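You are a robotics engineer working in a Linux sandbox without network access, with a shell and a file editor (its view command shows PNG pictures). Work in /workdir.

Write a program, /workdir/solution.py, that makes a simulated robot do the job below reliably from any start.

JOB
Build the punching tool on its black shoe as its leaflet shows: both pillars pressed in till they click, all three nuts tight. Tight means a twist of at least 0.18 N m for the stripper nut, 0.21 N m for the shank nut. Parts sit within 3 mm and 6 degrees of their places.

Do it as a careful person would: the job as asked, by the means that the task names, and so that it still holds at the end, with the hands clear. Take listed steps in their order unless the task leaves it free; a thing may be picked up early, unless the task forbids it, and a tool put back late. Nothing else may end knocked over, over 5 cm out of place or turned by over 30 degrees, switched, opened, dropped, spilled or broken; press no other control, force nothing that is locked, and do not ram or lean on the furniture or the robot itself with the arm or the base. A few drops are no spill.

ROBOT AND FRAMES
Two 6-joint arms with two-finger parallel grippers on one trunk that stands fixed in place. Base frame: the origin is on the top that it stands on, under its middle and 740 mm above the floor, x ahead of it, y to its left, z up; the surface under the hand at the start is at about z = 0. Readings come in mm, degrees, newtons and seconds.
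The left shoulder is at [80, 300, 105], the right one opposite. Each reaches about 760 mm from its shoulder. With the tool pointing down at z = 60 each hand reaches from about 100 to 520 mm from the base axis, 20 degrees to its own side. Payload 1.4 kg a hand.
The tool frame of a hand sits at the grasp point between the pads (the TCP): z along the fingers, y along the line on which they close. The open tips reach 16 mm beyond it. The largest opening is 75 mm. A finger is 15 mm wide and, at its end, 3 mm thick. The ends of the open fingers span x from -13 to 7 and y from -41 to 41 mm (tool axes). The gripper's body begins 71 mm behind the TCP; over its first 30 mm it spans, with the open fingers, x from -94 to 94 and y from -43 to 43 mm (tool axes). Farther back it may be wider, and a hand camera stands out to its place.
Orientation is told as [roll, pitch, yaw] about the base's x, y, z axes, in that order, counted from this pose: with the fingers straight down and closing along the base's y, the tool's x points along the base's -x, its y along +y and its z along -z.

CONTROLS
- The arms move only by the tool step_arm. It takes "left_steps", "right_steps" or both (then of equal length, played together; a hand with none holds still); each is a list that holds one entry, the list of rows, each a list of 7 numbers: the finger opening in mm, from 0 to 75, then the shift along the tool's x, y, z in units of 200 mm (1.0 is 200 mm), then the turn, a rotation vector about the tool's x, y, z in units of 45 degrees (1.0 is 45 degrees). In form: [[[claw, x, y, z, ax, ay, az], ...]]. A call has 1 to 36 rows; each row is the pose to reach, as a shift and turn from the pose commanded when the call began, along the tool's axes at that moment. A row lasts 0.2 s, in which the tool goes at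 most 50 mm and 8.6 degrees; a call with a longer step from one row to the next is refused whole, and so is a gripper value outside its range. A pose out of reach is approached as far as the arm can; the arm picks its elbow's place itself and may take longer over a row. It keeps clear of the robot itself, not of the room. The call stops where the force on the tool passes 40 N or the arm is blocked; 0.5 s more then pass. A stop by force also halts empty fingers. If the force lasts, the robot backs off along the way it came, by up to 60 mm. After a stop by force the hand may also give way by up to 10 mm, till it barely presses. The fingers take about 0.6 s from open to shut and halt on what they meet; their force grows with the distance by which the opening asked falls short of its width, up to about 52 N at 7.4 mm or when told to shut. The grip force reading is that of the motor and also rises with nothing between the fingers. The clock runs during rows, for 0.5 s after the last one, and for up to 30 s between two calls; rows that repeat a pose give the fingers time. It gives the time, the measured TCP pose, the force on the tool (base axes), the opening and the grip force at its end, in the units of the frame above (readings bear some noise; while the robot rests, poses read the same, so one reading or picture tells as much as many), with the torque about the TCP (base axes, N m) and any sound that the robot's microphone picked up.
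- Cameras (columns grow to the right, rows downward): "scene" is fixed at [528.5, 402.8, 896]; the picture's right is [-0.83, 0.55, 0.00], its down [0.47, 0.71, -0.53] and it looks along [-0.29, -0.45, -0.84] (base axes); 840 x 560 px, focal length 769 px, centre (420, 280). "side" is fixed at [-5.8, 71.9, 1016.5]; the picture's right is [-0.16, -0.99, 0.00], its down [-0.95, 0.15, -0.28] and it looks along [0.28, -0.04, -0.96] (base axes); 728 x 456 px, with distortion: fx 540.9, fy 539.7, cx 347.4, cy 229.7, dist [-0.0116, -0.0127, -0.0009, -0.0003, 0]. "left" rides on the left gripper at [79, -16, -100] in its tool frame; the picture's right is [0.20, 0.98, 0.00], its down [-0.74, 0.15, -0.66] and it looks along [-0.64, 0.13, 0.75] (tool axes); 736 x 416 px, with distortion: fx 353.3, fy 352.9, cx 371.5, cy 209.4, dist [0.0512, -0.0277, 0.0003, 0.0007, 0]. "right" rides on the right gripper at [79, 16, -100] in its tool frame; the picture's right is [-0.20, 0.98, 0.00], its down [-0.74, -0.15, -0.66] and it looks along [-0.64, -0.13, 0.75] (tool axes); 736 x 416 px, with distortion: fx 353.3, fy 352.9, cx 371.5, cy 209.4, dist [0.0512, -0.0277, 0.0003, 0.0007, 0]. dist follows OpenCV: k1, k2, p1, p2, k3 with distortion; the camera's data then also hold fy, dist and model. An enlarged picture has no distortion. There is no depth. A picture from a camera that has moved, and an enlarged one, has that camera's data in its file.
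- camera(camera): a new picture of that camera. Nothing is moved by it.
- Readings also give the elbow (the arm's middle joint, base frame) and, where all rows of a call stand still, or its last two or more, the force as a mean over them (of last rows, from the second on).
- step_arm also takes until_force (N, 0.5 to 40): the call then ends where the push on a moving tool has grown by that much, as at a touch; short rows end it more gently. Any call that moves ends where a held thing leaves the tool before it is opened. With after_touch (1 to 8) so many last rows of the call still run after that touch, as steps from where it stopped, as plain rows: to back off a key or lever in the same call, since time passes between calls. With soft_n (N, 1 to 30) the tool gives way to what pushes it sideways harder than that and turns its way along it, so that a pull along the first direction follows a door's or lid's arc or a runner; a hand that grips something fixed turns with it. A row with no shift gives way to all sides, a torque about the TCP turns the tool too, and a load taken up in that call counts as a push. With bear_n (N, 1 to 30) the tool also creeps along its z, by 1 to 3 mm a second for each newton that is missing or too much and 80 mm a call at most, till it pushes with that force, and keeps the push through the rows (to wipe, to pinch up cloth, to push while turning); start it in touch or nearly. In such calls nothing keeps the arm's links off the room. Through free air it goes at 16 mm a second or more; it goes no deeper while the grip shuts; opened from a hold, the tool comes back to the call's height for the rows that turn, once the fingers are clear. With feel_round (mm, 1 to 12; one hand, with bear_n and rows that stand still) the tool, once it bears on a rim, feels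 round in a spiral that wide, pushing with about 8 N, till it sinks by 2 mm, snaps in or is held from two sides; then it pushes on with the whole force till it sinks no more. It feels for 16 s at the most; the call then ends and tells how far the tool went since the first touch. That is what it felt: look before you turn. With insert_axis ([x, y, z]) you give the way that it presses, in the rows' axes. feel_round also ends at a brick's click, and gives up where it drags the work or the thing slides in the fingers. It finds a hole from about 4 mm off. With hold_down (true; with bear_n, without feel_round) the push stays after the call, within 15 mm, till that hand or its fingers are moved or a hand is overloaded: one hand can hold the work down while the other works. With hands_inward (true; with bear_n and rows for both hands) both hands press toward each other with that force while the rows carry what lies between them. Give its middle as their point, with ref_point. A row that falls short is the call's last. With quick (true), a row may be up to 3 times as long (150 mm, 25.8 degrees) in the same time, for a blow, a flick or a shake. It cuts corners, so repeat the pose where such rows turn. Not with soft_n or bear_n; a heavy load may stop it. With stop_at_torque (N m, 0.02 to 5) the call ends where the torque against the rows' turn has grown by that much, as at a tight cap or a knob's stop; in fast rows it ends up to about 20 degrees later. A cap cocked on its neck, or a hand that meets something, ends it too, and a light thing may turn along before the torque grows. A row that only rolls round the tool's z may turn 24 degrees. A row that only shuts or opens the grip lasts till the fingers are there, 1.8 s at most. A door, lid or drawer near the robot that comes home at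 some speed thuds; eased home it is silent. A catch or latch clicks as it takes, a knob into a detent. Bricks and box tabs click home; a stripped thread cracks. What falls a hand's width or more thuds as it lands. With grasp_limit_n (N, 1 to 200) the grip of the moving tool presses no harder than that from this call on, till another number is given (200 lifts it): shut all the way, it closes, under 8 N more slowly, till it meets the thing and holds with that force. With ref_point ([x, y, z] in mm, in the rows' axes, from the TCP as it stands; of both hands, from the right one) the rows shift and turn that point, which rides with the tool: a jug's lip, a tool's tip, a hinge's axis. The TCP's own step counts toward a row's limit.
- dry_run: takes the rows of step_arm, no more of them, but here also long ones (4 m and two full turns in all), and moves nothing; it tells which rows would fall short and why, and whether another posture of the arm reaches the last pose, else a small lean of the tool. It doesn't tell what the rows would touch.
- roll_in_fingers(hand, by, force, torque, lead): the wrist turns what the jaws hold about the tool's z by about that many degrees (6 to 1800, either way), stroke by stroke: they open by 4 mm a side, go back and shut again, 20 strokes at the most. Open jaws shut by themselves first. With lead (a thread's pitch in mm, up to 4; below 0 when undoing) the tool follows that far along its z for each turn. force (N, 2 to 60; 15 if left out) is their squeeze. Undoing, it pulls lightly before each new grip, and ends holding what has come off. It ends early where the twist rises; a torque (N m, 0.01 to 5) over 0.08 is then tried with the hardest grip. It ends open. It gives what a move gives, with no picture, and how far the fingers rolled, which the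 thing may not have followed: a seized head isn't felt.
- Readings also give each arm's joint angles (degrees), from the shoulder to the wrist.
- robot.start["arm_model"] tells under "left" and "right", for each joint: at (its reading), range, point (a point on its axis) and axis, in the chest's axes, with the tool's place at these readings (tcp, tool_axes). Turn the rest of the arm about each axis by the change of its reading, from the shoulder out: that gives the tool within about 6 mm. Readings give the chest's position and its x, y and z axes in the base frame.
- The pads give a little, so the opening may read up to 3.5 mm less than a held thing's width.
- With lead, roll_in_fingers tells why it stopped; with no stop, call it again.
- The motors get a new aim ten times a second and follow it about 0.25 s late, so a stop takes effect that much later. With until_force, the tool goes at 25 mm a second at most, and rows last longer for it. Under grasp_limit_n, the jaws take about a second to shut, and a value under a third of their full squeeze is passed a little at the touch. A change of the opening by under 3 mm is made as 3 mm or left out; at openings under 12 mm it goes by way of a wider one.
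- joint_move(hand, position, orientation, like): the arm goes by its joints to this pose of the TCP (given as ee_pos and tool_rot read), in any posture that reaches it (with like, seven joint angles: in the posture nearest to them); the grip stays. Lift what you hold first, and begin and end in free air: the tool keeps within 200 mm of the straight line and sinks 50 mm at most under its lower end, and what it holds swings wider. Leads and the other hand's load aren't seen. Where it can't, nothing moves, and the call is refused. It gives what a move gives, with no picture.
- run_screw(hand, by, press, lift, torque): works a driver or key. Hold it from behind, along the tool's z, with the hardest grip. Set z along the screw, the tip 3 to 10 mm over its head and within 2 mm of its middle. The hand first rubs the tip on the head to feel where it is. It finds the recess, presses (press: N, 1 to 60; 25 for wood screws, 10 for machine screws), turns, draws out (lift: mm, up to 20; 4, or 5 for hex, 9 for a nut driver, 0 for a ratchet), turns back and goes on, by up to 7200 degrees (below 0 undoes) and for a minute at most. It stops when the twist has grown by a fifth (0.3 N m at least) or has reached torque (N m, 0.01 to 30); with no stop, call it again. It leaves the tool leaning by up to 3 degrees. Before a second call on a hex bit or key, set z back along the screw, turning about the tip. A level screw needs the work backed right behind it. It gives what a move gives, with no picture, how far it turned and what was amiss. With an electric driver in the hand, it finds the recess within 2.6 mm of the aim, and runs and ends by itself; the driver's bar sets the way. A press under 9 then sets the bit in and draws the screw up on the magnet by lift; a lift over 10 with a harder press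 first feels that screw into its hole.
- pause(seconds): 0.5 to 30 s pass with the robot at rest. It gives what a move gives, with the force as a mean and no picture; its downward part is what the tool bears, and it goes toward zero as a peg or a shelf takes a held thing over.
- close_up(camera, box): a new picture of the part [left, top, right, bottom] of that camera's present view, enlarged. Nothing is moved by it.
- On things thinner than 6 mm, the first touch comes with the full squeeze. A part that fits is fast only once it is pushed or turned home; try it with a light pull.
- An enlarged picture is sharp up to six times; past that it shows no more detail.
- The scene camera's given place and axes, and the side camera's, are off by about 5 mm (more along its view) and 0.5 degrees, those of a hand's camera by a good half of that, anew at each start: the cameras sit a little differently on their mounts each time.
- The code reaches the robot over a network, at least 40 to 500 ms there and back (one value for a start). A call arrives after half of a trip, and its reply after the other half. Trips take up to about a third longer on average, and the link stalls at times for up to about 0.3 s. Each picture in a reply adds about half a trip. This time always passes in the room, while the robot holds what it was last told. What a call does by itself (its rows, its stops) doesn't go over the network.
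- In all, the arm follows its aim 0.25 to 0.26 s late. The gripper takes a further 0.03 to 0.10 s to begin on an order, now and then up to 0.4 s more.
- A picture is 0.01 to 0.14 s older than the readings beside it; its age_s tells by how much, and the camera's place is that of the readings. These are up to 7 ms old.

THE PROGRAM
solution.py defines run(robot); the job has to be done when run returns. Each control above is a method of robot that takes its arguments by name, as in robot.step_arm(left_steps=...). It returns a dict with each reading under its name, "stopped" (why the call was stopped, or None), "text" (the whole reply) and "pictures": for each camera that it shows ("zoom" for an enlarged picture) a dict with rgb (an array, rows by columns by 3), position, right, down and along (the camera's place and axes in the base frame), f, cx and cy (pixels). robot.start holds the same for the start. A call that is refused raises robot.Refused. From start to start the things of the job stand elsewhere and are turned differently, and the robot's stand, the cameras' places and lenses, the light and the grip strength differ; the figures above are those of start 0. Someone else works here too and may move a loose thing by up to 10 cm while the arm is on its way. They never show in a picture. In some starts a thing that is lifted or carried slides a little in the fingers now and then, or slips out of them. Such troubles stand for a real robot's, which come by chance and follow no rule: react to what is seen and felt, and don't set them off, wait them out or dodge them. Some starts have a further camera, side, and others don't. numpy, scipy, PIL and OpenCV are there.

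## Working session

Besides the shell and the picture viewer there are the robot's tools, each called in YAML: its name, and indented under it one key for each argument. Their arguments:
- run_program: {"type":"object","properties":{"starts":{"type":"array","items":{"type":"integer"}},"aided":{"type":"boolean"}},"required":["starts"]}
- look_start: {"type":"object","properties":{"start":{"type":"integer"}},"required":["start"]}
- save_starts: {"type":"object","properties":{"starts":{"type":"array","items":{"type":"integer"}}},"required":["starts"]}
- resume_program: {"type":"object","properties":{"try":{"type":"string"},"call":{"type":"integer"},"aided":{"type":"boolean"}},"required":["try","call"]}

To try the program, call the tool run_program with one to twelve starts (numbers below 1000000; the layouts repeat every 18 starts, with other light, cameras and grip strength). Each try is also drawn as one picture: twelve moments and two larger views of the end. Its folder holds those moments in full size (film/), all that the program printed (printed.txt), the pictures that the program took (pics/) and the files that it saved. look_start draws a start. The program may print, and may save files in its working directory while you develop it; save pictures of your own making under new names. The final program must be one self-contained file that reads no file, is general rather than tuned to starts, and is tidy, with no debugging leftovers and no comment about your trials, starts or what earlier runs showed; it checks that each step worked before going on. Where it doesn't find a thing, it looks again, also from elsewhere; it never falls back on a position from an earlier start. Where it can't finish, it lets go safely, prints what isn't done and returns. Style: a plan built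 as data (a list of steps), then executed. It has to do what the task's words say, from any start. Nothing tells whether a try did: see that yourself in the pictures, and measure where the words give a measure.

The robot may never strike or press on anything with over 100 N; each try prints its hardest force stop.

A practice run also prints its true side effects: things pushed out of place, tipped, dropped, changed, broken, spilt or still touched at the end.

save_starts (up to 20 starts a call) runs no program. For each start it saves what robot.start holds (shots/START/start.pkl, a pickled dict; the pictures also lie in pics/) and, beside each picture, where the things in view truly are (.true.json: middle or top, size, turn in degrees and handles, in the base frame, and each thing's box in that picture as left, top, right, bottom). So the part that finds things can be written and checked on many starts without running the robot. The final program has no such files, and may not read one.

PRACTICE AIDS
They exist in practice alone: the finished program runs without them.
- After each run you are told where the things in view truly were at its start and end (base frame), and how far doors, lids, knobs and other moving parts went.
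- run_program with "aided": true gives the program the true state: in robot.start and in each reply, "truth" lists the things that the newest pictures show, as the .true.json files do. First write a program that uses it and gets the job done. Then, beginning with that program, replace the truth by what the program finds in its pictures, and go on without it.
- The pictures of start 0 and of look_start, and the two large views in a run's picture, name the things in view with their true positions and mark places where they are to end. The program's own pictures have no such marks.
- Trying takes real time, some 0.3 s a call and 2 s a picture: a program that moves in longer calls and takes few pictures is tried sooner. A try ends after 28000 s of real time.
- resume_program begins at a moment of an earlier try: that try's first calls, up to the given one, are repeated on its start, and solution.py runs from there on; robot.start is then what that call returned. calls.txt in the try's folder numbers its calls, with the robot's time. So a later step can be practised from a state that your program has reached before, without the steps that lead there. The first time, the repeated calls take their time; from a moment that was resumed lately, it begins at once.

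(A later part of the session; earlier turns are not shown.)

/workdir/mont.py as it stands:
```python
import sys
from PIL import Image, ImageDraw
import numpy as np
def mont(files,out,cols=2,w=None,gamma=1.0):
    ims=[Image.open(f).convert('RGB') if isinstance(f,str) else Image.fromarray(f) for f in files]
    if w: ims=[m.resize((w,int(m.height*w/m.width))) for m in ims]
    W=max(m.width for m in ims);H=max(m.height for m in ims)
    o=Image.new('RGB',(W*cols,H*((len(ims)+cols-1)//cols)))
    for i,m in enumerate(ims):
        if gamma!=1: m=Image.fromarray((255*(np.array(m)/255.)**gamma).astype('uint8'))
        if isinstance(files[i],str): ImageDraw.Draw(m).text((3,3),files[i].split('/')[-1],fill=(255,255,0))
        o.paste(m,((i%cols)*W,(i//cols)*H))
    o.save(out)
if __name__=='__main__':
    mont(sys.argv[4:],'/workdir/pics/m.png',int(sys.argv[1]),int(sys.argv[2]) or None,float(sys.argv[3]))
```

```bash
cd /workdir && cat solution.py && wc src/*.py && cat dev/load.py && cat dev/harness.py
```

```text
import sys;sys.path.insert(0,'/workdir/dev')
from harness import *
def run(robot): drive(robot)
   158    791   5715 src/a_geom.py
   111    751   5735 src/b_shape.py
   140    923   7001 src/c_parts.py
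   220   1471  11779 src/d_view.py
   236   1420  12069 src/e_arm.py
    97    639   4828 src/f_room.py
   358   2451  19906 src/g_cell.py
   251   1413  12090 src/gs_survey.py
    75    615   4251 src/h_grasp.py
    85    606   4603 src/i_route.py
   337   1783  15593 src/j_skills.py
   132    652   5406 src/k_plan.py
  2200  13515 108976 total
import glob,os,sys
def source(): return ''.join(open(f).read() for f in sorted(glob.glob('/workdir/src/*.py')))
def load(g):
    for f in sorted(glob.glob('/workdir/src/*.py')): exec(compile(open(f).read(),f,'exec'),g)
"""Practice only: logging proxy, overlays, checkpoints, truth."""
import sys,pickle,json,glob,time,os,io
sys.path.insert(0,'/workdir/dev');sys.path.insert(0,'/workdir')
from load import load
load(globals())
from mont import mont
from PIL import Image
np.set_printoptions(suppress=True,linewidth=200,precision=2)
LOG=None;DRY=0;G=globals()
def log(*a):
    global LOG
    if LOG is None: LOG=open('log.txt','a')
    print(*a,file=LOG,flush=True)
def say(*a): print(*a,flush=True);log('>>',*a)
class Proxy:
    def __init__(s,robot): s.r=robot;s.start=robot.start;s.Refused=robot.Refused;s.n=0;s.truth=[];s.t=robot.start.get('time_s',0);s.last=robot.start;s.real=0
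    def __getattr__(s,name):
        f=getattr(s.r,name)
        def call(**kw):
            t=time.time();r=f(**kw);s.n+=1;s.real+=time.time()-t
            if 'truth' in r and r.get('pictures'): s.truth=r['truth']
            if 'time_s' in r:
                s.t=r['time_s'];s.last=r;h=kw.get('hand') or ('left' if 'left_steps' in kw else 'right')
                extra=[l for l in r['text'].split('\n') if not l.startswith(('time_s','left_','right_','chest')) and 'joints allow' not in l]
                log(s.n,name,h,'t',s.t,'rows',len(kw.get(h+'_steps',[[]])[0]),{k:v for k,v in kw.items() if 'steps' not in k and k not in('hand','position','orientation')} or '',r[h+'_ee_pos'],r[h+'_tool_rot'],'F',r[h+'_force'],'T',r[h+'_ft_torque'],'w',r[h+'_width'],r[h+'_grip_force'],r['stopped'] or '',' | '.join(extra))
            elif name=='dry_run':
                s.n-=DRY
                if 'every row' not in r['text']: log(s.n,'VET',r['text'][:250].replace('\n',' '))
            else: log(s.n,name,kw)
            return r
        return call
KINDS={k.name:k for k in G.values() if isinstance(k,Kind)}
KINDS['row of the leaflets']=BACKDROP
NAMES={'die shoe':SHOE,'die spring':SPRING,'round die':DIE,'stripper bar':BAR,'punch plate':PLATE,'round punch':PUNCH,'guide pillar':PILLAR,'stripper nut':NUT,'shank nut':SHANK}
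def true_pose(t):
    k=NAMES[t['name']];c=t['centre'];yaw=t['yaw']*DEG
    if t['tilt']>45:
        p=on_table(k.lying,0,0,yaw+(np.pi if k is SHANK else 0));m=p[:3,:3]@k.middle+p[:3,3];return shift(c[0]-m[0],c[1]-m[1])@p
    return shift(c[0],c[1],t['foot_top_z'][0])@turn('z',yaw+(np.pi/2 if k is BAR else 0))
def truth_things(truth):
    out=[Thing(NAMES[t['name']],true_pose(t)) for t in truth if t['name'] in NAMES]
    p=[t for t in out if t.kind is PUNCH][0].pose[:3,3]
    return out+[Thing(RACK,on_table(RACK.standing,p[0],p[1],np.pi/2)),Thing(LEAFLET,shift(p[0]+115,p[1]-199)),Thing(LEAFLET,shift(p[0]+112,p[1]+395))]
def layout_truth(n):
    T={}
    for f in glob.glob(f'/workdir/shots/{n%18}/pics/*.true.json'):
        for t in json.load(open(f))['things']: T[(t['name'],tuple(t['centre']))]=t
    return list(T.values())
def start_number(): return int(os.getcwd().split('start')[-1].split('_')[0])
def rgb_of(view,gamma=.7): return np.ascontiguousarray((255*((np.exp(view.image)-14).clip(0,255)/255)**gamma).astype('uint8'))
def draw(im,view,shape,pose,screens=(),col=(0,255,0)):
    p,a,n=view.outline(shape,pose,screens)
    for u in view.project(a): cv2.circle(im,(int(u[0]*16),int(u[1]*16)),14,col,-1,cv2.LINE_AA,4)
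    return im
CUR={}
def watch():
    f0=G['fit']
    def fit(sightings,start,*a,**k):
        x,C=f0(sightings,start,*a,**k)
        if CUR.get('mute'): return x,C
        os.makedirs('fits',exist_ok=True);n=CUR['robot'].n
        for v in {s.view for s in sightings}:
            im=CUR['im'] if CUR.get('view') is v else rgb_of(v)
            for s in sightings:
                if s.view is v: draw(im,v,s.shape,s.place(x),s.screens)
            CUR['im'],CUR['view']=im,v
            Image.fromarray(im).save('fits/%04d.jpg'%n,quality=88)
        pickle.dump([(s.view.pose,s.place(x),s.support,next((k.name for k in KINDS.values() if k.shape is s.shape),None),s.view.screens[0][1] if s.view.screens else None) for s in sightings],open('fits/%04d.pkl'%n,'ab'))
        log('   fit',x[:3],np.degrees(x[3:6]),'sd',np.sqrt(np.diag(C))[:3],'sup',[(round(s.support,2),s.count) for s in sightings])
        return x,C
    G['fit']=fit
    s0=Cell.snap
    def snap(cell,camera,*a,**k):
        v=s0(cell,camera,*a,**k);os.makedirs('snaps',exist_ok=True);w=copy.copy(v);w.image=None;w.answers={}
        jpg=cv2.imencode('.png',np.rint(np.exp(v.image)-14).clip(0,255).astype('uint8'))[1] if CUR.get('keep',True) else None
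        with open('snaps/%04d_%s.pkl'%(CUR['robot'].n,sys._getframe(1).f_code.co_name),'wb') as f: P(f).dump((cell,w,jpg,camera.name,CUR.get('subject')))
        return v
    Cell.snap=snap
    l0=Cell.look_at
    def look_at(cell,arm,thing,*a,**k):
        CUR['subject']=thing;m=thing.middle;r=l0(cell,arm,thing,*a,**k);log('LOOK',thing.kind.name,m,thing.middle-m,r,thing.propped);CUR['subject']=None;return r
    Cell.look_at=look_at
    c0=Cell.check_seat
    def check_seat(cell,arm,thing,lead_in,doubts):
        CUR['subject']=thing;m=CUR.get('mute');CUR['mute']=True;r=c0(cell,arm,thing,lead_in,doubts);CUR['mute']=m;log('   doubts',[round(d[0]) for d in doubts]);log('SEAT',thing.kind.name,r,thing.seat is not None);CUR['subject']=None;return r
    Cell.check_seat=check_seat
    n0=G['next_leg']
    def next_leg(*a):
        t=time.time();l=n0(*a);log('LEG',l.thing.kind.name,l.arm.name,'tilt',round(l.grasp.tilt/DEG),'cost',round(l.cost,1),'seat' if l.end.seat is not None else l.end.pose[:3,3],'%.0fs'%(time.time()-t));return l
    G['next_leg']=next_leg
    p0=Arm.play
    def play(arm,*a,**k):
        r=p0(arm,*a,**k);i=CUR.get('ins')
        if i and i.arm is arm and arm.held is i.thing and i.height<i.lead_in+8: log('   AT',(inv(i.cell.shoe.pose@i.seat)@arm.held.pose)[:3,3].round(1),sys._getframe(1).f_code.co_name)
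        return r
    Arm.play=play
    i0=Insertion.__init__
    def init(s,*a): i0(s,*a);CUR['ins']=s
    Insertion.__init__=init
    m0=Cell.settle
    def settle(*a):
        m=CUR.get('mute');CUR['mute']=True;r=m0(*a);CUR['mute']=m;log('   settle',round(r[0],2));return r
    Cell.settle=settle
class P(pickle.Pickler):
    def persistent_id(s,o):
        if isinstance(o,Proxy): return 'robot'
        if isinstance(o,Kind): return o.name
class U(pickle.Unpickler):
    def persistent_load(s,p): return CUR.get('robot') if p=='robot' else KINDS[p]
    def find_class(s,m,n): return G[n] if n in G and m in('harness','__main__','builtins','dbg') and isinstance(G[n],type) else super().find_class(m,n)
def save(cell,tag,extra=None):
    r=CUR['robot'];os.makedirs('ck',exist_ok=True)
    with open('ck/%04d_%s.pkl'%(r.n,tag),'wb') as f: P(f).dump((r.n,r.t,cell,extra))
    say('ck',r.n,tag,'t',r.t,'real',round(time.time()-CUR['t0']),'in calls',round(r.real))
def restore(path):
    n,t,cell,extra=U(open(glob.glob('/workdir/runs/'+path)[0],'rb')).load()
    if CUR.get('robot'): CUR['robot'].n=n
    for a in cell.arms: a.__dict__.setdefault('heard','');a.__dict__.setdefault('barred',np.zeros((0,6)))
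    cell.__dict__.setdefault('anchor',levelled(cell.shoe) if hasattr(cell.shoe,'propped') else None)
    for t in cell.things: t.__dict__.setdefault('propped',False)
    return cell,extra
def load_snap(path):
    cell,v,png,name,thing=U(open(glob.glob('/workdir/runs/'+path)[0],'rb')).load()
    v.image=np.log(cv2.imdecode(png,1).astype(np.float32)+14);return cell,v,name,thing
def begin(robot):
    CUR['robot']=Proxy(robot);CUR['t0']=time.time();watch();return CUR['robot']
def off(arm,goal): 
    e=inv(goal)@arm.tool;return np.r_[arm.tool[:3,3]-goal[:3,3],np.degrees(step_of(e)[3:])]
def gauge(c,T):
    S=[t for t in T if t.kind is SHOE][0].pose
    if S[:2,0]@c.shoe.pose[:2,0]<0: S=S@turn('z',np.pi)
    return c.shoe.pose@inv(S)
def report(c,T):
    Gg=gauge(c,T);o=['G%s'%np.rint(step_of(Gg)[[0,1,5]]*[1,1,573]).astype(int)]
    for t in c.things:
        L=[x for x in T if x.kind is t.kind]
        if L and t.kind is not SHOE and t.seat is None:
            x=min(L,key=lambda x:norm(x.middle-t.middle));d=t.middle-Thing(t.kind,Gg@x.pose).middle
            o.append('%s%s%s%s'%(t.kind.name.split()[-1][:5] if t.kind is not SHANK else 'shank','P'*int(t.propped),np.rint(d).astype(int),'' if not t.on_its_side else 'a%d'%(angle_between(t.pose[:3,2],x.pose[:3,2])/DEG)))
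    return ' '.join(o)
def judged(v,shape,pose,screens=(),im=None,gamma=.7):
    im=rgb_of(v,gamma) if im is None else im
    p,a,n=v.outline(shape,inv(v.pose)@pose,screens)
    if len(p)<2: return im
    size=a[:,2]/v.f;px=v.project(a);miss,clear=v.find_edges(px,n,max(2.,.6/np.median(size)));ok=clear*(abs(miss)<np.maximum(1.2,.5/size))
    for u,k in zip(px,ok): cv2.circle(im,(int(u[0]*16),int(u[1]*16)),18,(int(255*(1-k)),int(255*k),0),-1,cv2.LINE_AA,4)
    return im
def snaps(pat,kinds=None):
    for f in sorted(glob.glob('/workdir/runs/'+pat)):
        f=f[len('/workdir/runs/'):];cell,v,name,thing=load_snap(f)
        if kinds is None or (thing and thing.kind in kinds): yield f,cell,v,name,thing
def true_for(f,cell,thing):
    T=truth_things(layout_truth(int(f.split('start')[1].split('/')[0].split('_')[0])));Gg=gauge(cell,T)
    return min([Thing(t.kind,Gg@t.pose) for t in T if t.kind is thing.kind],key=lambda t:norm(t.middle-thing.middle))

import traceback
def drive(robot,ck=None,first=0,last=99):
    rec=bool(ck and "trouble" in ck)
    robot=begin(robot);CUR['keep']=True
    if ck: cell,first=restore(ck)
    else: cell=Cell(robot)
    notes=[]
    for k,step in list(enumerate(PLAN))[first:last]:
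        log('STEP',k,step.what)
        for attempt in range(ATTEMPTS):
            try:
                if attempt or rec: rec=False;G['recover'](cell)
                if attempt==2: G['check_parts'](cell)
                step.action(cell,*step.arguments);break
            except Exception as e:
                if not isinstance(e,Trouble): log(traceback.format_exc())
                say('!',k,robot.n,str(e)[:100],'/'.join(f.name for f in traceback.extract_tb(e.__traceback__)[1:5]))
                os.makedirs('ck',exist_ok=True)
                with open('ck/%04d_trouble.pkl'%robot.n,'wb') as f: P(f).dump((robot.n,robot.t,cell,k))
        else:
            say('GAVE UP at',k,step.what)
            with contextlib.suppress(Trouble,robot.Refused): G['recover'](cell)
            return cell
        os.makedirs('ck',exist_ok=True)
        with open('ck/%04d_s%02d.pkl'%(robot.n,k+1),'wb') as f: P(f).dump((robot.n,robot.t,cell,k+1))
        log('ck',robot.n,k+1,'t',robot.t,'real',round(time.time()-CUR['t0']))
        if k==1: log(report(cell,truth_things(layout_truth(start_number()))))
    say('DONE t',robot.t,'real',round(time.time()-CUR['t0']));return cell
```

```bash
cd /workdir && cat src/k_plan.py src/j_skills.py
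```

```text
# ---------------------------------------------------------------- the steps of the job

def confirm(cell, thing, lead_in, arm=None):
    """Looks whether a part sits on its seat, first with this arm as it stands. If not, it is loose or missing."""
    look = functools.partial(cell.check_seat, thing=thing, lead_in=lead_in, doubts=[])
    if not (arm and look(arm)) and not inspect(cell, thing, look, tries=3):
        cell.lose(thing)


def mount(cell, kind, count, seats, lead_in):
    """Brings parts of this kind to the seats till count of them sit there; they begin to enter lead_in mm higher."""
    for thing in cell.fitted(kind) if len(cell.fitted(kind)) == count else ():
        confirm(cell, thing, lead_in)
    for _ in range(15):
        taken = [thing.seat[:2, 3] for thing in cell.fitted(kind)]
        if len(taken) == count:
            return
        find_parts(cell)
        free = [seat for seat in seats if not any(np.allclose(seat[:2, 3], place) for place in taken)]
        leg = next_leg(cell, [thing for thing in cell.loose() if thing.kind is kind], free, lead_in)
        if not take(cell, leg.arm, leg.thing, leg.grasp):
            continue
        if leg.end.seat is None:
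            set_down(cell, leg.arm, [leg.end.pose])
        else:
            insert(cell, leg.arm, leg.end.seat, lead_in)
            confirm(cell, leg.thing, lead_in, leg.arm)
    raise Trouble(f'the {kind.name} does not get to its seat')


def tighten(cell, kind, height, pitch, torque):
    for nut in cell.fitted(kind):
        if not nut.fast:
            screw_down(cell, nut, shift(*nut.seat[:2, 3], height), pitch, torque)


def click_in(cell, height):
    for pillar in cell.fitted(PILLAR):
        if not pillar.fast:
            press_home(cell, pillar)
        pillar.seat = shift(*pillar.seat[:2, 3], height)
        pillar.pose = cell.shoe.pose @ pillar.seat


def clear_hands(cell):
    for arm in cell.arms:
        cell.park(arm)


def recover(cell):
    """Gets both hands free and empty after a step has gone wrong."""
    for arm in cell.arms:
        arm.reset_aim()
        if arm.held and arm.width < arm.grasp.width - 7:
            cell.lose(arm.held)
            arm.held = None
        if not arm.held and 3 < arm.width < 65 and arm.opening < 3:
            arm.grip(arm.width + 10)
        cell.retreat(arm)
        if arm.held:
            set_down(cell, arm, free_rests(cell, arm.held, arm.grasp.tilt))
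    clear_hands(cell)
    if cell.shoe_in_doubt:
        find_shoe_again(cell)


def give_up(cell):
    """Ends with empty hands; a part for which no place is found is lowered onto what is below it."""
        recover(cell)
    for arm in cell.arms:
        if arm.held:
                for _ in range(1 + int(arm.held.middle[2] / 70)):
                    sink(arm, 3, 70)
                let_go(arm, APPROACH)


Step = collections.namedtuple('Step', 'what action arguments', defaults=[()])
STUDS = [shift(0, sign * STUD_Y, 50) for sign in (-1, 1)]
BORES = [shift(sign * BORE_X, 0, 6) for sign in (-1, 1)]
COLLARS = [shift(sign * BORE_X, 0, 24) for sign in (-1, 1)]

PLAN = [
    Step('find the shoe', get_bearings),
    Step('find the parts', find_parts),
    Step('set the die into the shoe', mount, (DIE, 1, [shift(z=10)], 10)),
    Step('lay the stripper bar on the studs', mount, (BAR, 1, [shift(z=34) @ turn('z', np.pi / 2)], 21)),
    Step('put on the first stripper nut', mount, (NUT, 1, STUDS, 5)),
    Step('tighten the first stripper nut', tighten, (NUT, 44, 1., .18)),
    Step('put on the second stripper nut', mount, (NUT, 2, STUDS, 5)),
    Step('tighten the second stripper nut', tighten, (NUT, 44, 1., .18)),
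    Step('stand the first pillar in its bore', mount, (PILLAR, 1, BORES, 14)),
    Step('press the first pillar till it clicks', click_in, (5,)),
    Step('stand the second pillar in its bore', mount, (PILLAR, 2, BORES, 14)),
    Step('press the second pillar till it clicks', click_in, (5,)),
    Step('slip the first spring over its pillar', mount, (SPRING, 1, COLLARS, 80)),
    Step('slip the second spring over its pillar', mount, (SPRING, 2, COLLARS, 80)),
    Step('slide the punch plate onto the pillars', mount, (PLATE, 1, [shift(z=68)], 36)),
    Step('drop the punch through the plate', mount, (PUNCH, 1, [shift(z=39)], 55)),
    Step('put on the shank nut', mount, (SHANK, 1, [shift(z=91)], 13)),
    Step('tighten the shank nut', tighten, (SHANK, 85, 1.5, .21)),
    Step('take the hands clear', clear_hands),
]
ATTEMPTS = 8


def carry_out(cell, step):
    """Tries a step, and again after putting right what went wrong. Tells whether it got done."""
    for attempt in range(ATTEMPTS):
        try:
            if attempt:
                recover(cell)
            if attempt == 2:
                check_parts(cell)
            step.action(cell, *step.arguments)
            return True
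        except Exception as trouble:  # whatever it was, the hands must be freed before the program ends
            print(f'{step.what}: {trouble}')
    return False


def run(robot):
    cell = Cell(robot)
    for done, step in enumerate(PLAN):
        if not carry_out(cell, step):
            give_up(cell)
            print('Not done:', '; '.join(step.what for step in PLAN[done:]))
            return
    print('The punching tool is built.')


# ---------------------------------------------------------------- taking parts and setting them down

def best_tool(cell, arm, grasp, thing, pose, rise, carried, inertia=.5):
    """The tool pose and opening for a grasp of a thing at this pose; inertia favours the arm's present posture."""
    options = Options(arm, [grasp], pose, cell.all_but(thing), rise, carried)
    best = np.argmin(options.cost[0] + inertia * options.detour[0])
    if not np.isfinite(options.cost[0, best]):
        raise NoWay(f'the {arm.name} hand has no room to hold the {thing.kind.name}')
    return options.tools[0, best], options.opening[0, best]


def check_hold(arm, view):
    """Measures how the part lies in the fingers: as it was gripped, or else where it has slid to."""
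    thing, hold = arm.held, arm.gripped
    middle = hold[:3, :3] @ thing.kind.middle + hold[:3, 3]
    sighting = Sighting(view, thing.kind.shape, (), lambda x: inv(arm.mount) @ about(middle, x) @ hold)
    x, _ = fit([sighting], np.zeros(6), [4, 2, 4, .008, .015, .015], 4)
    support = sighting.support
    slid, _ = fit([sighting], np.zeros(6), [8, 1, 8, .008, .15, .015], 16, WIDE)
    if sighting.support > support + .15:
        x, support, arm.gripped = slid, sighting.support, about(middle, slid) @ hold
        arm.grasp = copy.copy(arm.grasp)
        arm.grasp.hand = inv(arm.gripped)
    if support < .4:
        raise Trouble(f'the {thing.kind.name} is not seen in the fingers')
    arm.hold = about(middle, x) @ hold
    thing.pose = arm.tool @ arm.hold


def reach_for(cell, arm, thing, grasp):
    """Brings the open fingers round a part and gives the tool's pose, or None if the part was not quite there."""
    cell.park(cell.other(arm))
    tool, opening = best_tool(cell, arm, grasp, thing, levelled(thing), APPROACH, False)
    cell.travel(arm, joints_for(arm.base, backed_off(tool, APPROACH)), opening)
    expected = thing.middle
    if not cell.look_at(arm, thing, 12):
        if not inspect(cell, thing):
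            cell.lose(thing)
        return None
    if norm(thing.middle - expected) > 8:
        return None
    cell.look_round(arm, thing, carry(tool, hand_balls(arm.name, round(opening))[:, :3]))
    tool, opening = best_tool(cell, arm, grasp, thing, levelled(thing), APPROACH, False, inertia=20)
    tool = thing.pose @ inv(levelled(thing)) @ tool
    way = joints_for(arm.base, np.array([backed_off(tool, rise) for rise in (42, 30, 20, 10, 0)]))
    if not abs(way[0] - arm.joints).max() < 12 * DEG or np.isnan(way).any():
        return None
    arm.follow(way, 10, opening)
    return tool


def take(cell, arm, thing, grasp):
    """Picks a part up. Tells False, with the hand empty, if the grasp has to be planned anew."""
    try:
        tool = reach_for(cell, arm, thing, grasp)
    except NoWay:
        return False
    if tool is None:
        return False
    arm.grip(0, grasp_limit_n=200)
    if abs(arm.width + 1 - grasp.width) > 3.5:
        raise Trouble(f'the fingers missed the {thing.kind.name}')
    thing.pose, thing.propped = tool @ inv(grasp.hand), False
    arm.held, arm.grasp = thing, grasp
    arm.hold = arm.gripped = inv(arm.tool) @ thing.pose
    arm.draw_off(shift(z=APPROACH - 8) @ arm.tool, 15)
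    check_hold(arm, cell.snap(arm, thing.corners, 8))
    return True


def lined_up(arm, tool, target):
    """The tool pose near this one that brings the held part onto the target's axis."""
    part = tool @ arm.hold
    if arm.held.kind.round:
        target = pose_of((swing(part[:3, 2], target[:3, 2]) @ part)[:3, :3], target[:3, 3])
    elif target[:3, 0] @ part[:3, 0] < 0:
        target = target @ turn('z', np.pi)
    return target @ inv(arm.hold)


def sink(arm, force, way, **options):
    """Lets the hand go straight down by up to way mm, pressing with this force."""
    down = (arm.tool[:3, :3].T @ -UP).tolist()
    return arm.play(np.tile(arm.aim, (int(np.clip(5 + way / 2.4, 5, 36)), 1)),
                    bear_n=force, insert_axis=down, **options)


def let_go(arm, rise):
    arm.held = None
    arm.reset_aim()
    arm.grip(min(arm.width + 10, 75))
    arm.draw_off(backed_off(arm.tool, rise), 10)


@replanning
def bring_over(cell, arm, rests):
    """Carries the held part to just above the easiest of these resting poses, and gives that one.

    A part that has slid in the fingers may have to be let go a little higher.
    """
    thing = arm.held
    for rise in (0, 5, 12, 20):
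        poses = shift(z=rise) @ np.array(rests)
        costs = [Options(arm, [arm.grasp], pose, cell.all_but(thing), 30, True).best[0] for pose in poses]
        if np.isfinite(costs).any():
            break
    rest = poses[np.argmin(costs)]
    tool = lined_up(arm, best_tool(cell, arm, arm.grasp, thing, rest, 30, True)[0], rest)
    cell.travel(arm, joints_for(arm.base, shift(z=30) @ tool))
    with contextlib.suppress(Trouble):
        check_hold(arm, cell.snap(arm, thing.corners, 8))
    arm.vet(arm.aims_for(arm.line_to(lined_up(arm, tool, rest)), 10))
    arm.slide(shift(z=5) @ lined_up(arm, tool, rest), 10)
    return shift(z=-rise) @ rest


def set_down(cell, arm, rests):
    """Lays or stands the held part on the table."""
    thing, rest = arm.held, bring_over(cell, arm, rests)
    sink(arm, 3, thing.middle[2] - Thing(thing.kind, rest).middle[2])
    thing.pose = rest
    let_go(arm, APPROACH)
    if not cell.look_at(arm, thing, 12) and not inspect(cell, thing):
        cell.lose(thing)


def circle(arm, tool, radius):
    """Lets the held part bear lightly on what stops it, and moves it in a spiral round this pose, out and back.

    The arm trails most as it reaches out and draws in, so the spiral is stretched that way.
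    """
    phase, out = np.linspace(0, np.pi, 60)[:, None], unit(tool[:2, 3] - arm.base[:2, 3])
    spiral = radius * np.sin(phase) * (1.8 * np.cos(10 * phase) * out + np.sin(10 * phase) * [-out[1], out[0]])
    arm.reset_aim()
    arm.play(arm.aims_for(joints_for(arm.base, shift(*spiral.T) @ tool), .92 * radius, bearing=2.5)[:36])


class Insertion:
    """A held part on its way down to a seat on the shoe, which it begins to enter lead_in mm higher."""

    def __init__(self, cell, arm, seat, lead_in):
        self.cell, self.arm, self.thing, self.seat, self.lead_in = cell, arm, arm.held, seat, lead_in
        self.tool = best_tool(cell, arm, arm.grasp, self.thing, cell.shoe.pose @ seat, lead_in + HOVER, True)[0]
        self.aside = np.eye(4)

    def over(self, rise):
        """The tool's pose with the part this high over its seat."""
        return lined_up(self.arm, self.tool, self.cell.shoe.pose @ self.aside @ shift(z=rise) @ self.seat)

    @property
    def height(self):
        return (inv(self.cell.shoe.pose @ self.seat) @ self.thing.pose)[2, 3]

    @property
    def miss(self):
        step = step_of(inv(self.over(self.height) @ self.arm.hold) @ self.thing.pose)
        return norm(step[:2]) + abs(step[5]) * self.thing.kind.size[0] / 3 * (not self.thing.kind.round)

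    def look(self, measure_shoe):
        """Measures the part and the shoe in one picture."""
        view = self.cell.snap(self.arm, np.vstack([self.cell.shoe.corners, self.thing.corners]), 6)
        check_hold(self.arm, view)
        measure_shoe(view)

    def line_up(self):
        """Brings the part to just above its way in, by two looks. A part that hides the shoe is first held aside."""
        cell, arm, hides = self.cell, self.arm, self.thing.kind.size[0] >= SHOE.size[0]
        if hides:
            arm.draw_off(self.over(self.lead_in + HOVER) @ shift(y=-3 * CAMERA_Y[arm.name]), 12)
        self.look(cell.find_shoe)
        arm.slide(self.over(self.lead_in + HOVER - 6), 8 if hides else 5)
        self.look(cell.follow_shoe if hides else cell.find_shoe)
        arm.slide(self.over(self.lead_in + 3), 5)
        for _ in range(3):
            if self.miss > 1:
                rises = self.lead_in + np.array([7, 5, 3])
                arm.follow(joints_for(arm.base, np.array([self.over(rise) for rise in rises])), 3)

    def feel_in(self):
        """Lowers the part, and circles it wherever it sticks. Tells whether it has reached its seat."""
        arm, drop = self.arm, self.thing.kind.drop
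        arm.play(arm.aims_for(arm.line_to(self.over(self.lead_in - 5)), 2))
        for radius, force in ((0, 4), (2.8, 4), (3.8, 6), (4.8, 8)):
            if radius:
                circle(arm, self.over(self.height - 1), radius)
            if self.miss > 6.5:
                return False
            if drop <= self.height < self.lead_in - 3.5:
                sink(arm, force, self.height)
            if self.height < drop:
                return True
        return self.height < min(self.lead_in - 7, self.lead_in / 2.5, 14)

    def lift(self):
        self.arm.reset_aim()
        self.arm.draw_off(shift(z=self.lead_in + HOVER - self.height) @ self.arm.tool, 8)


@replanning
def insert(cell, arm, seat, lead_in):
    """Sets the held part on its seat; where it does not go in, it is tried again a little aside."""
    insertion, thing = Insertion(cell, arm, seat, lead_in), arm.held
    cell.travel(arm, joints_for(arm.base, insertion.over(lead_in + HOVER)))
    arm.vet(arm.aims_for(arm.line_to(insertion.over(-2)), 10))
    arm.heard = ''
    for aside in ((0, 0), (1.5, 0), (-.8, 1.3), (-.8, -1.3)):
        insertion.aside = shift(*aside)
        insertion.line_up()
        if insertion.feel_in():
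            thing.seat, thing.pose = seat, cell.shoe.pose @ seat
            thing.fast = thing.kind is PILLAR and 'snap' in arm.heard
            return let_go(arm, APPROACH)
        insertion.lift()
    raise Trouble(f'the {thing.kind.name} does not go onto its seat')


# ---------------------------------------------------------------- pressing and screwing

@replanning
def press_home(cell, pillar):
    """Presses on a pillar's top with the shut fingers till it clicks."""
    stances = [Grasp(PILLAR, PILLAR.size[2], 0, 0, tilt * DEG) for tilt in (0, -12, 12)]
    for stance in stances:
        stance.hand = stance.hand @ shift(x=4 * np.sign(stance.tilt))
    arm, stance = min(itertools.product(cell.arms, stances), key=lambda pair: 12 * abs(pair[1].tilt) + Options(
        pair[0], pair[1:], pillar.pose, cell.all_but(pillar), HOVER, True).best[0])
    cell.park(cell.other(arm))
    touch = inv(cell.shoe.pose) @ best_tool(cell, arm, stance, pillar, pillar.pose, HOVER, True)[0]
    cell.travel(arm, joints_for(arm.base, shift(z=HOVER) @ cell.shoe.pose @ touch), 0)
    cell.find_shoe(cell.snap(arm, np.vstack([cell.shoe.corners, pillar.corners]), 6))
    home = joints_for(arm.base, shift(z=-2) @ cell.shoe.pose @ touch)
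    pushes = np.array([arm.aims_for([home], 40, bearing=force)[-1] for force in range(0, 41, 4)])
    arm.vet(pushes)
    arm.slide(shift(z=3) @ cell.shoe.pose @ touch, 6)
    arm.heard = ''
    for reached, push in enumerate(pushes):
        reply = arm.play([push, push])
        pillar.fast = 'snap' in arm.heard
        if pillar.fast or reply['stopped'] or arm.force[2] > 34:
            break
    if not reply['stopped']:
        arm.play(pushes[reached::-1])
    arm.reset_aim()
    arm.draw_off(shift(z=HOVER) @ cell.shoe.pose @ touch, 10)
    if not pillar.fast:
        raise Trouble('the pillar does not click')


def widest_sweep(cell, nut, opening):
    """The arm and the lean of its hand that turn the nut farthest in one stroke, and the spins, clockwise."""
    spins, ways = np.arange(360, -360, -5) * DEG, []
    for arm, tilt in itertools.product(cell.arms, np.array([0, -10, 10, -20, 20]) * DEG):
        hand = Grasp(nut.kind, nut.kind.knurl + 5, 0, 5, tilt).hand
        tools = nut.pose @ turn('z', spins) @ hand
        q = joints_for(arm.base, np.array([shift(z=-8) @ tools, shift(z=4) @ tools, shift(z=HOVER) @ tools]))
        free = (arm.spare(q) > [[2 * DEG], [2 * DEG], [0]]).all(0)
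        if free.any():
            centres, radii = body_balls(arm, q[1, free], opening)
            free[free] = gaps(centres, radii, cell.all_but(nut)).min(1) > 2
        runs = np.split(np.arange(len(spins)), np.flatnonzero(np.diff(free)) + 1)
        ways += [(np.ptp(spins[run]) - 3 * abs(tilt), arm, hand, spins[run])
                 for run in runs if free[run[0]] and len(run) > 12]
    if not ways:
        raise NoWay(f'no hand can turn the {nut.kind.name}')
    return max(ways, key=lambda way: way[0])[1:]


class Screwing:
    """A hand that turns a nut about the nut's own axis, stroke by stroke."""

    def __init__(self, cell, nut, seat, pitch):
        self.cell, self.nut, self.seat, self.pitch = cell, nut, seat, pitch
        self.wide = nut.kind.size[0] + 16
        self.arm, self.hand, self.spins = widest_sweep(cell, nut, self.wide)

    def tools(self, spins, drop=0.):
        return (self.cell.shoe.pose @ self.nut.seat @ shift(z=-np.linspace(0, drop, len(spins)))
                @ turn('z', spins) @ self.hand)

    def go_in(self):
        cell, arm = self.cell, self.arm
        cell.park(cell.other(arm))
        cell.travel(arm, joints_for(arm.base, shift(z=HOVER) @ self.tools(self.spins)[0]), self.wide)
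        cell.find_shoe(cell.snap(arm, np.vstack([cell.shoe.corners, self.nut.corners]), 6))
        sweep = self.tools(self.spins)
        arm.vet(arm.aims_for(joints_for(arm.base, np.vstack([sweep, shift(z=-7) @ sweep[::-1]])), 20))
        arm.slide(sweep[0], 8)

    def shut(self, force):
        self.arm.grip(0, grasp_limit_n=force)
        if abs(self.arm.width + 2 - self.nut.kind.size[0]) > 3.5:
            raise Trouble(f'the fingers missed the {self.nut.kind.name}')

    def go_back(self):
        arm = self.arm
        arm.grip(self.wide)
        path = joints_for(arm.base, self.tools(self.spins))
        arm.play(arm.aims_for(path[np.argmin(abs(path - arm.joints).max(1))::-1], 20, 22 * DEG), quick=True)

    def run(self):
        """One quick stroke with a light grip. Tells whether the nut held against it."""
        arm, nut = self.arm, self.nut
        self.shut(25)
        drop = min(self.pitch * np.ptp(self.spins) / (2 * np.pi), nut.seat[2, 3] - self.seat[2, 3])
        aims = arm.aims_for(joints_for(arm.base, self.tools(self.spins, drop)), 40, 16 * DEG)
        held = 'torque' in (arm.play(aims, stop_at_torque=.15, quick=True)['stopped'] or '')
        nut.seat = shift(z=-drop * (not held)) @ nut.seat
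        self.go_back()
        return held

    def wring(self, torque):
        """Turns in small steps with the full grip. Tells whether the twist passed the torque by a margin."""
        arm, twists = self.arm, [0.]
        self.shut(200)
        for tool in self.tools(self.spins[0] - np.arange(1, 20) * 3 * DEG):
            aim = arm.aims_for([joints_for(arm.base, tool)], 40)[-1]
            twists.append(arm.play([aim, aim])[arm.name + '_ft_torque'][2])
            if min(twists[-2:]) > torque + .14:
                break
        self.go_back()
        return np.minimum(twists[1:], twists[:-1]).max() > torque + .09


@replanning
def screw_down(cell, nut, seat, pitch, torque):
    """Runs a nut down its thread to this seat and tightens it by the torque."""
    hand = Screwing(cell, nut, seat, pitch)
    hand.go_in()
    turns = (nut.seat[2, 3] - seat[2, 3]) / pitch + 3
    tight = any(hand.run() and hand.wring(torque) for _ in range(int(turns * 2 * np.pi / np.ptp(hand.spins)) + 1))
    if tight:
        nut.seat, nut.pose, nut.fast = seat, cell.shoe.pose @ seat, True
    hand.arm.draw_off(shift(z=HOVER + 5) @ hand.arm.tool, 10)
    if not tight:
        raise Trouble(f'the {nut.kind.name} does not get tight')
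```

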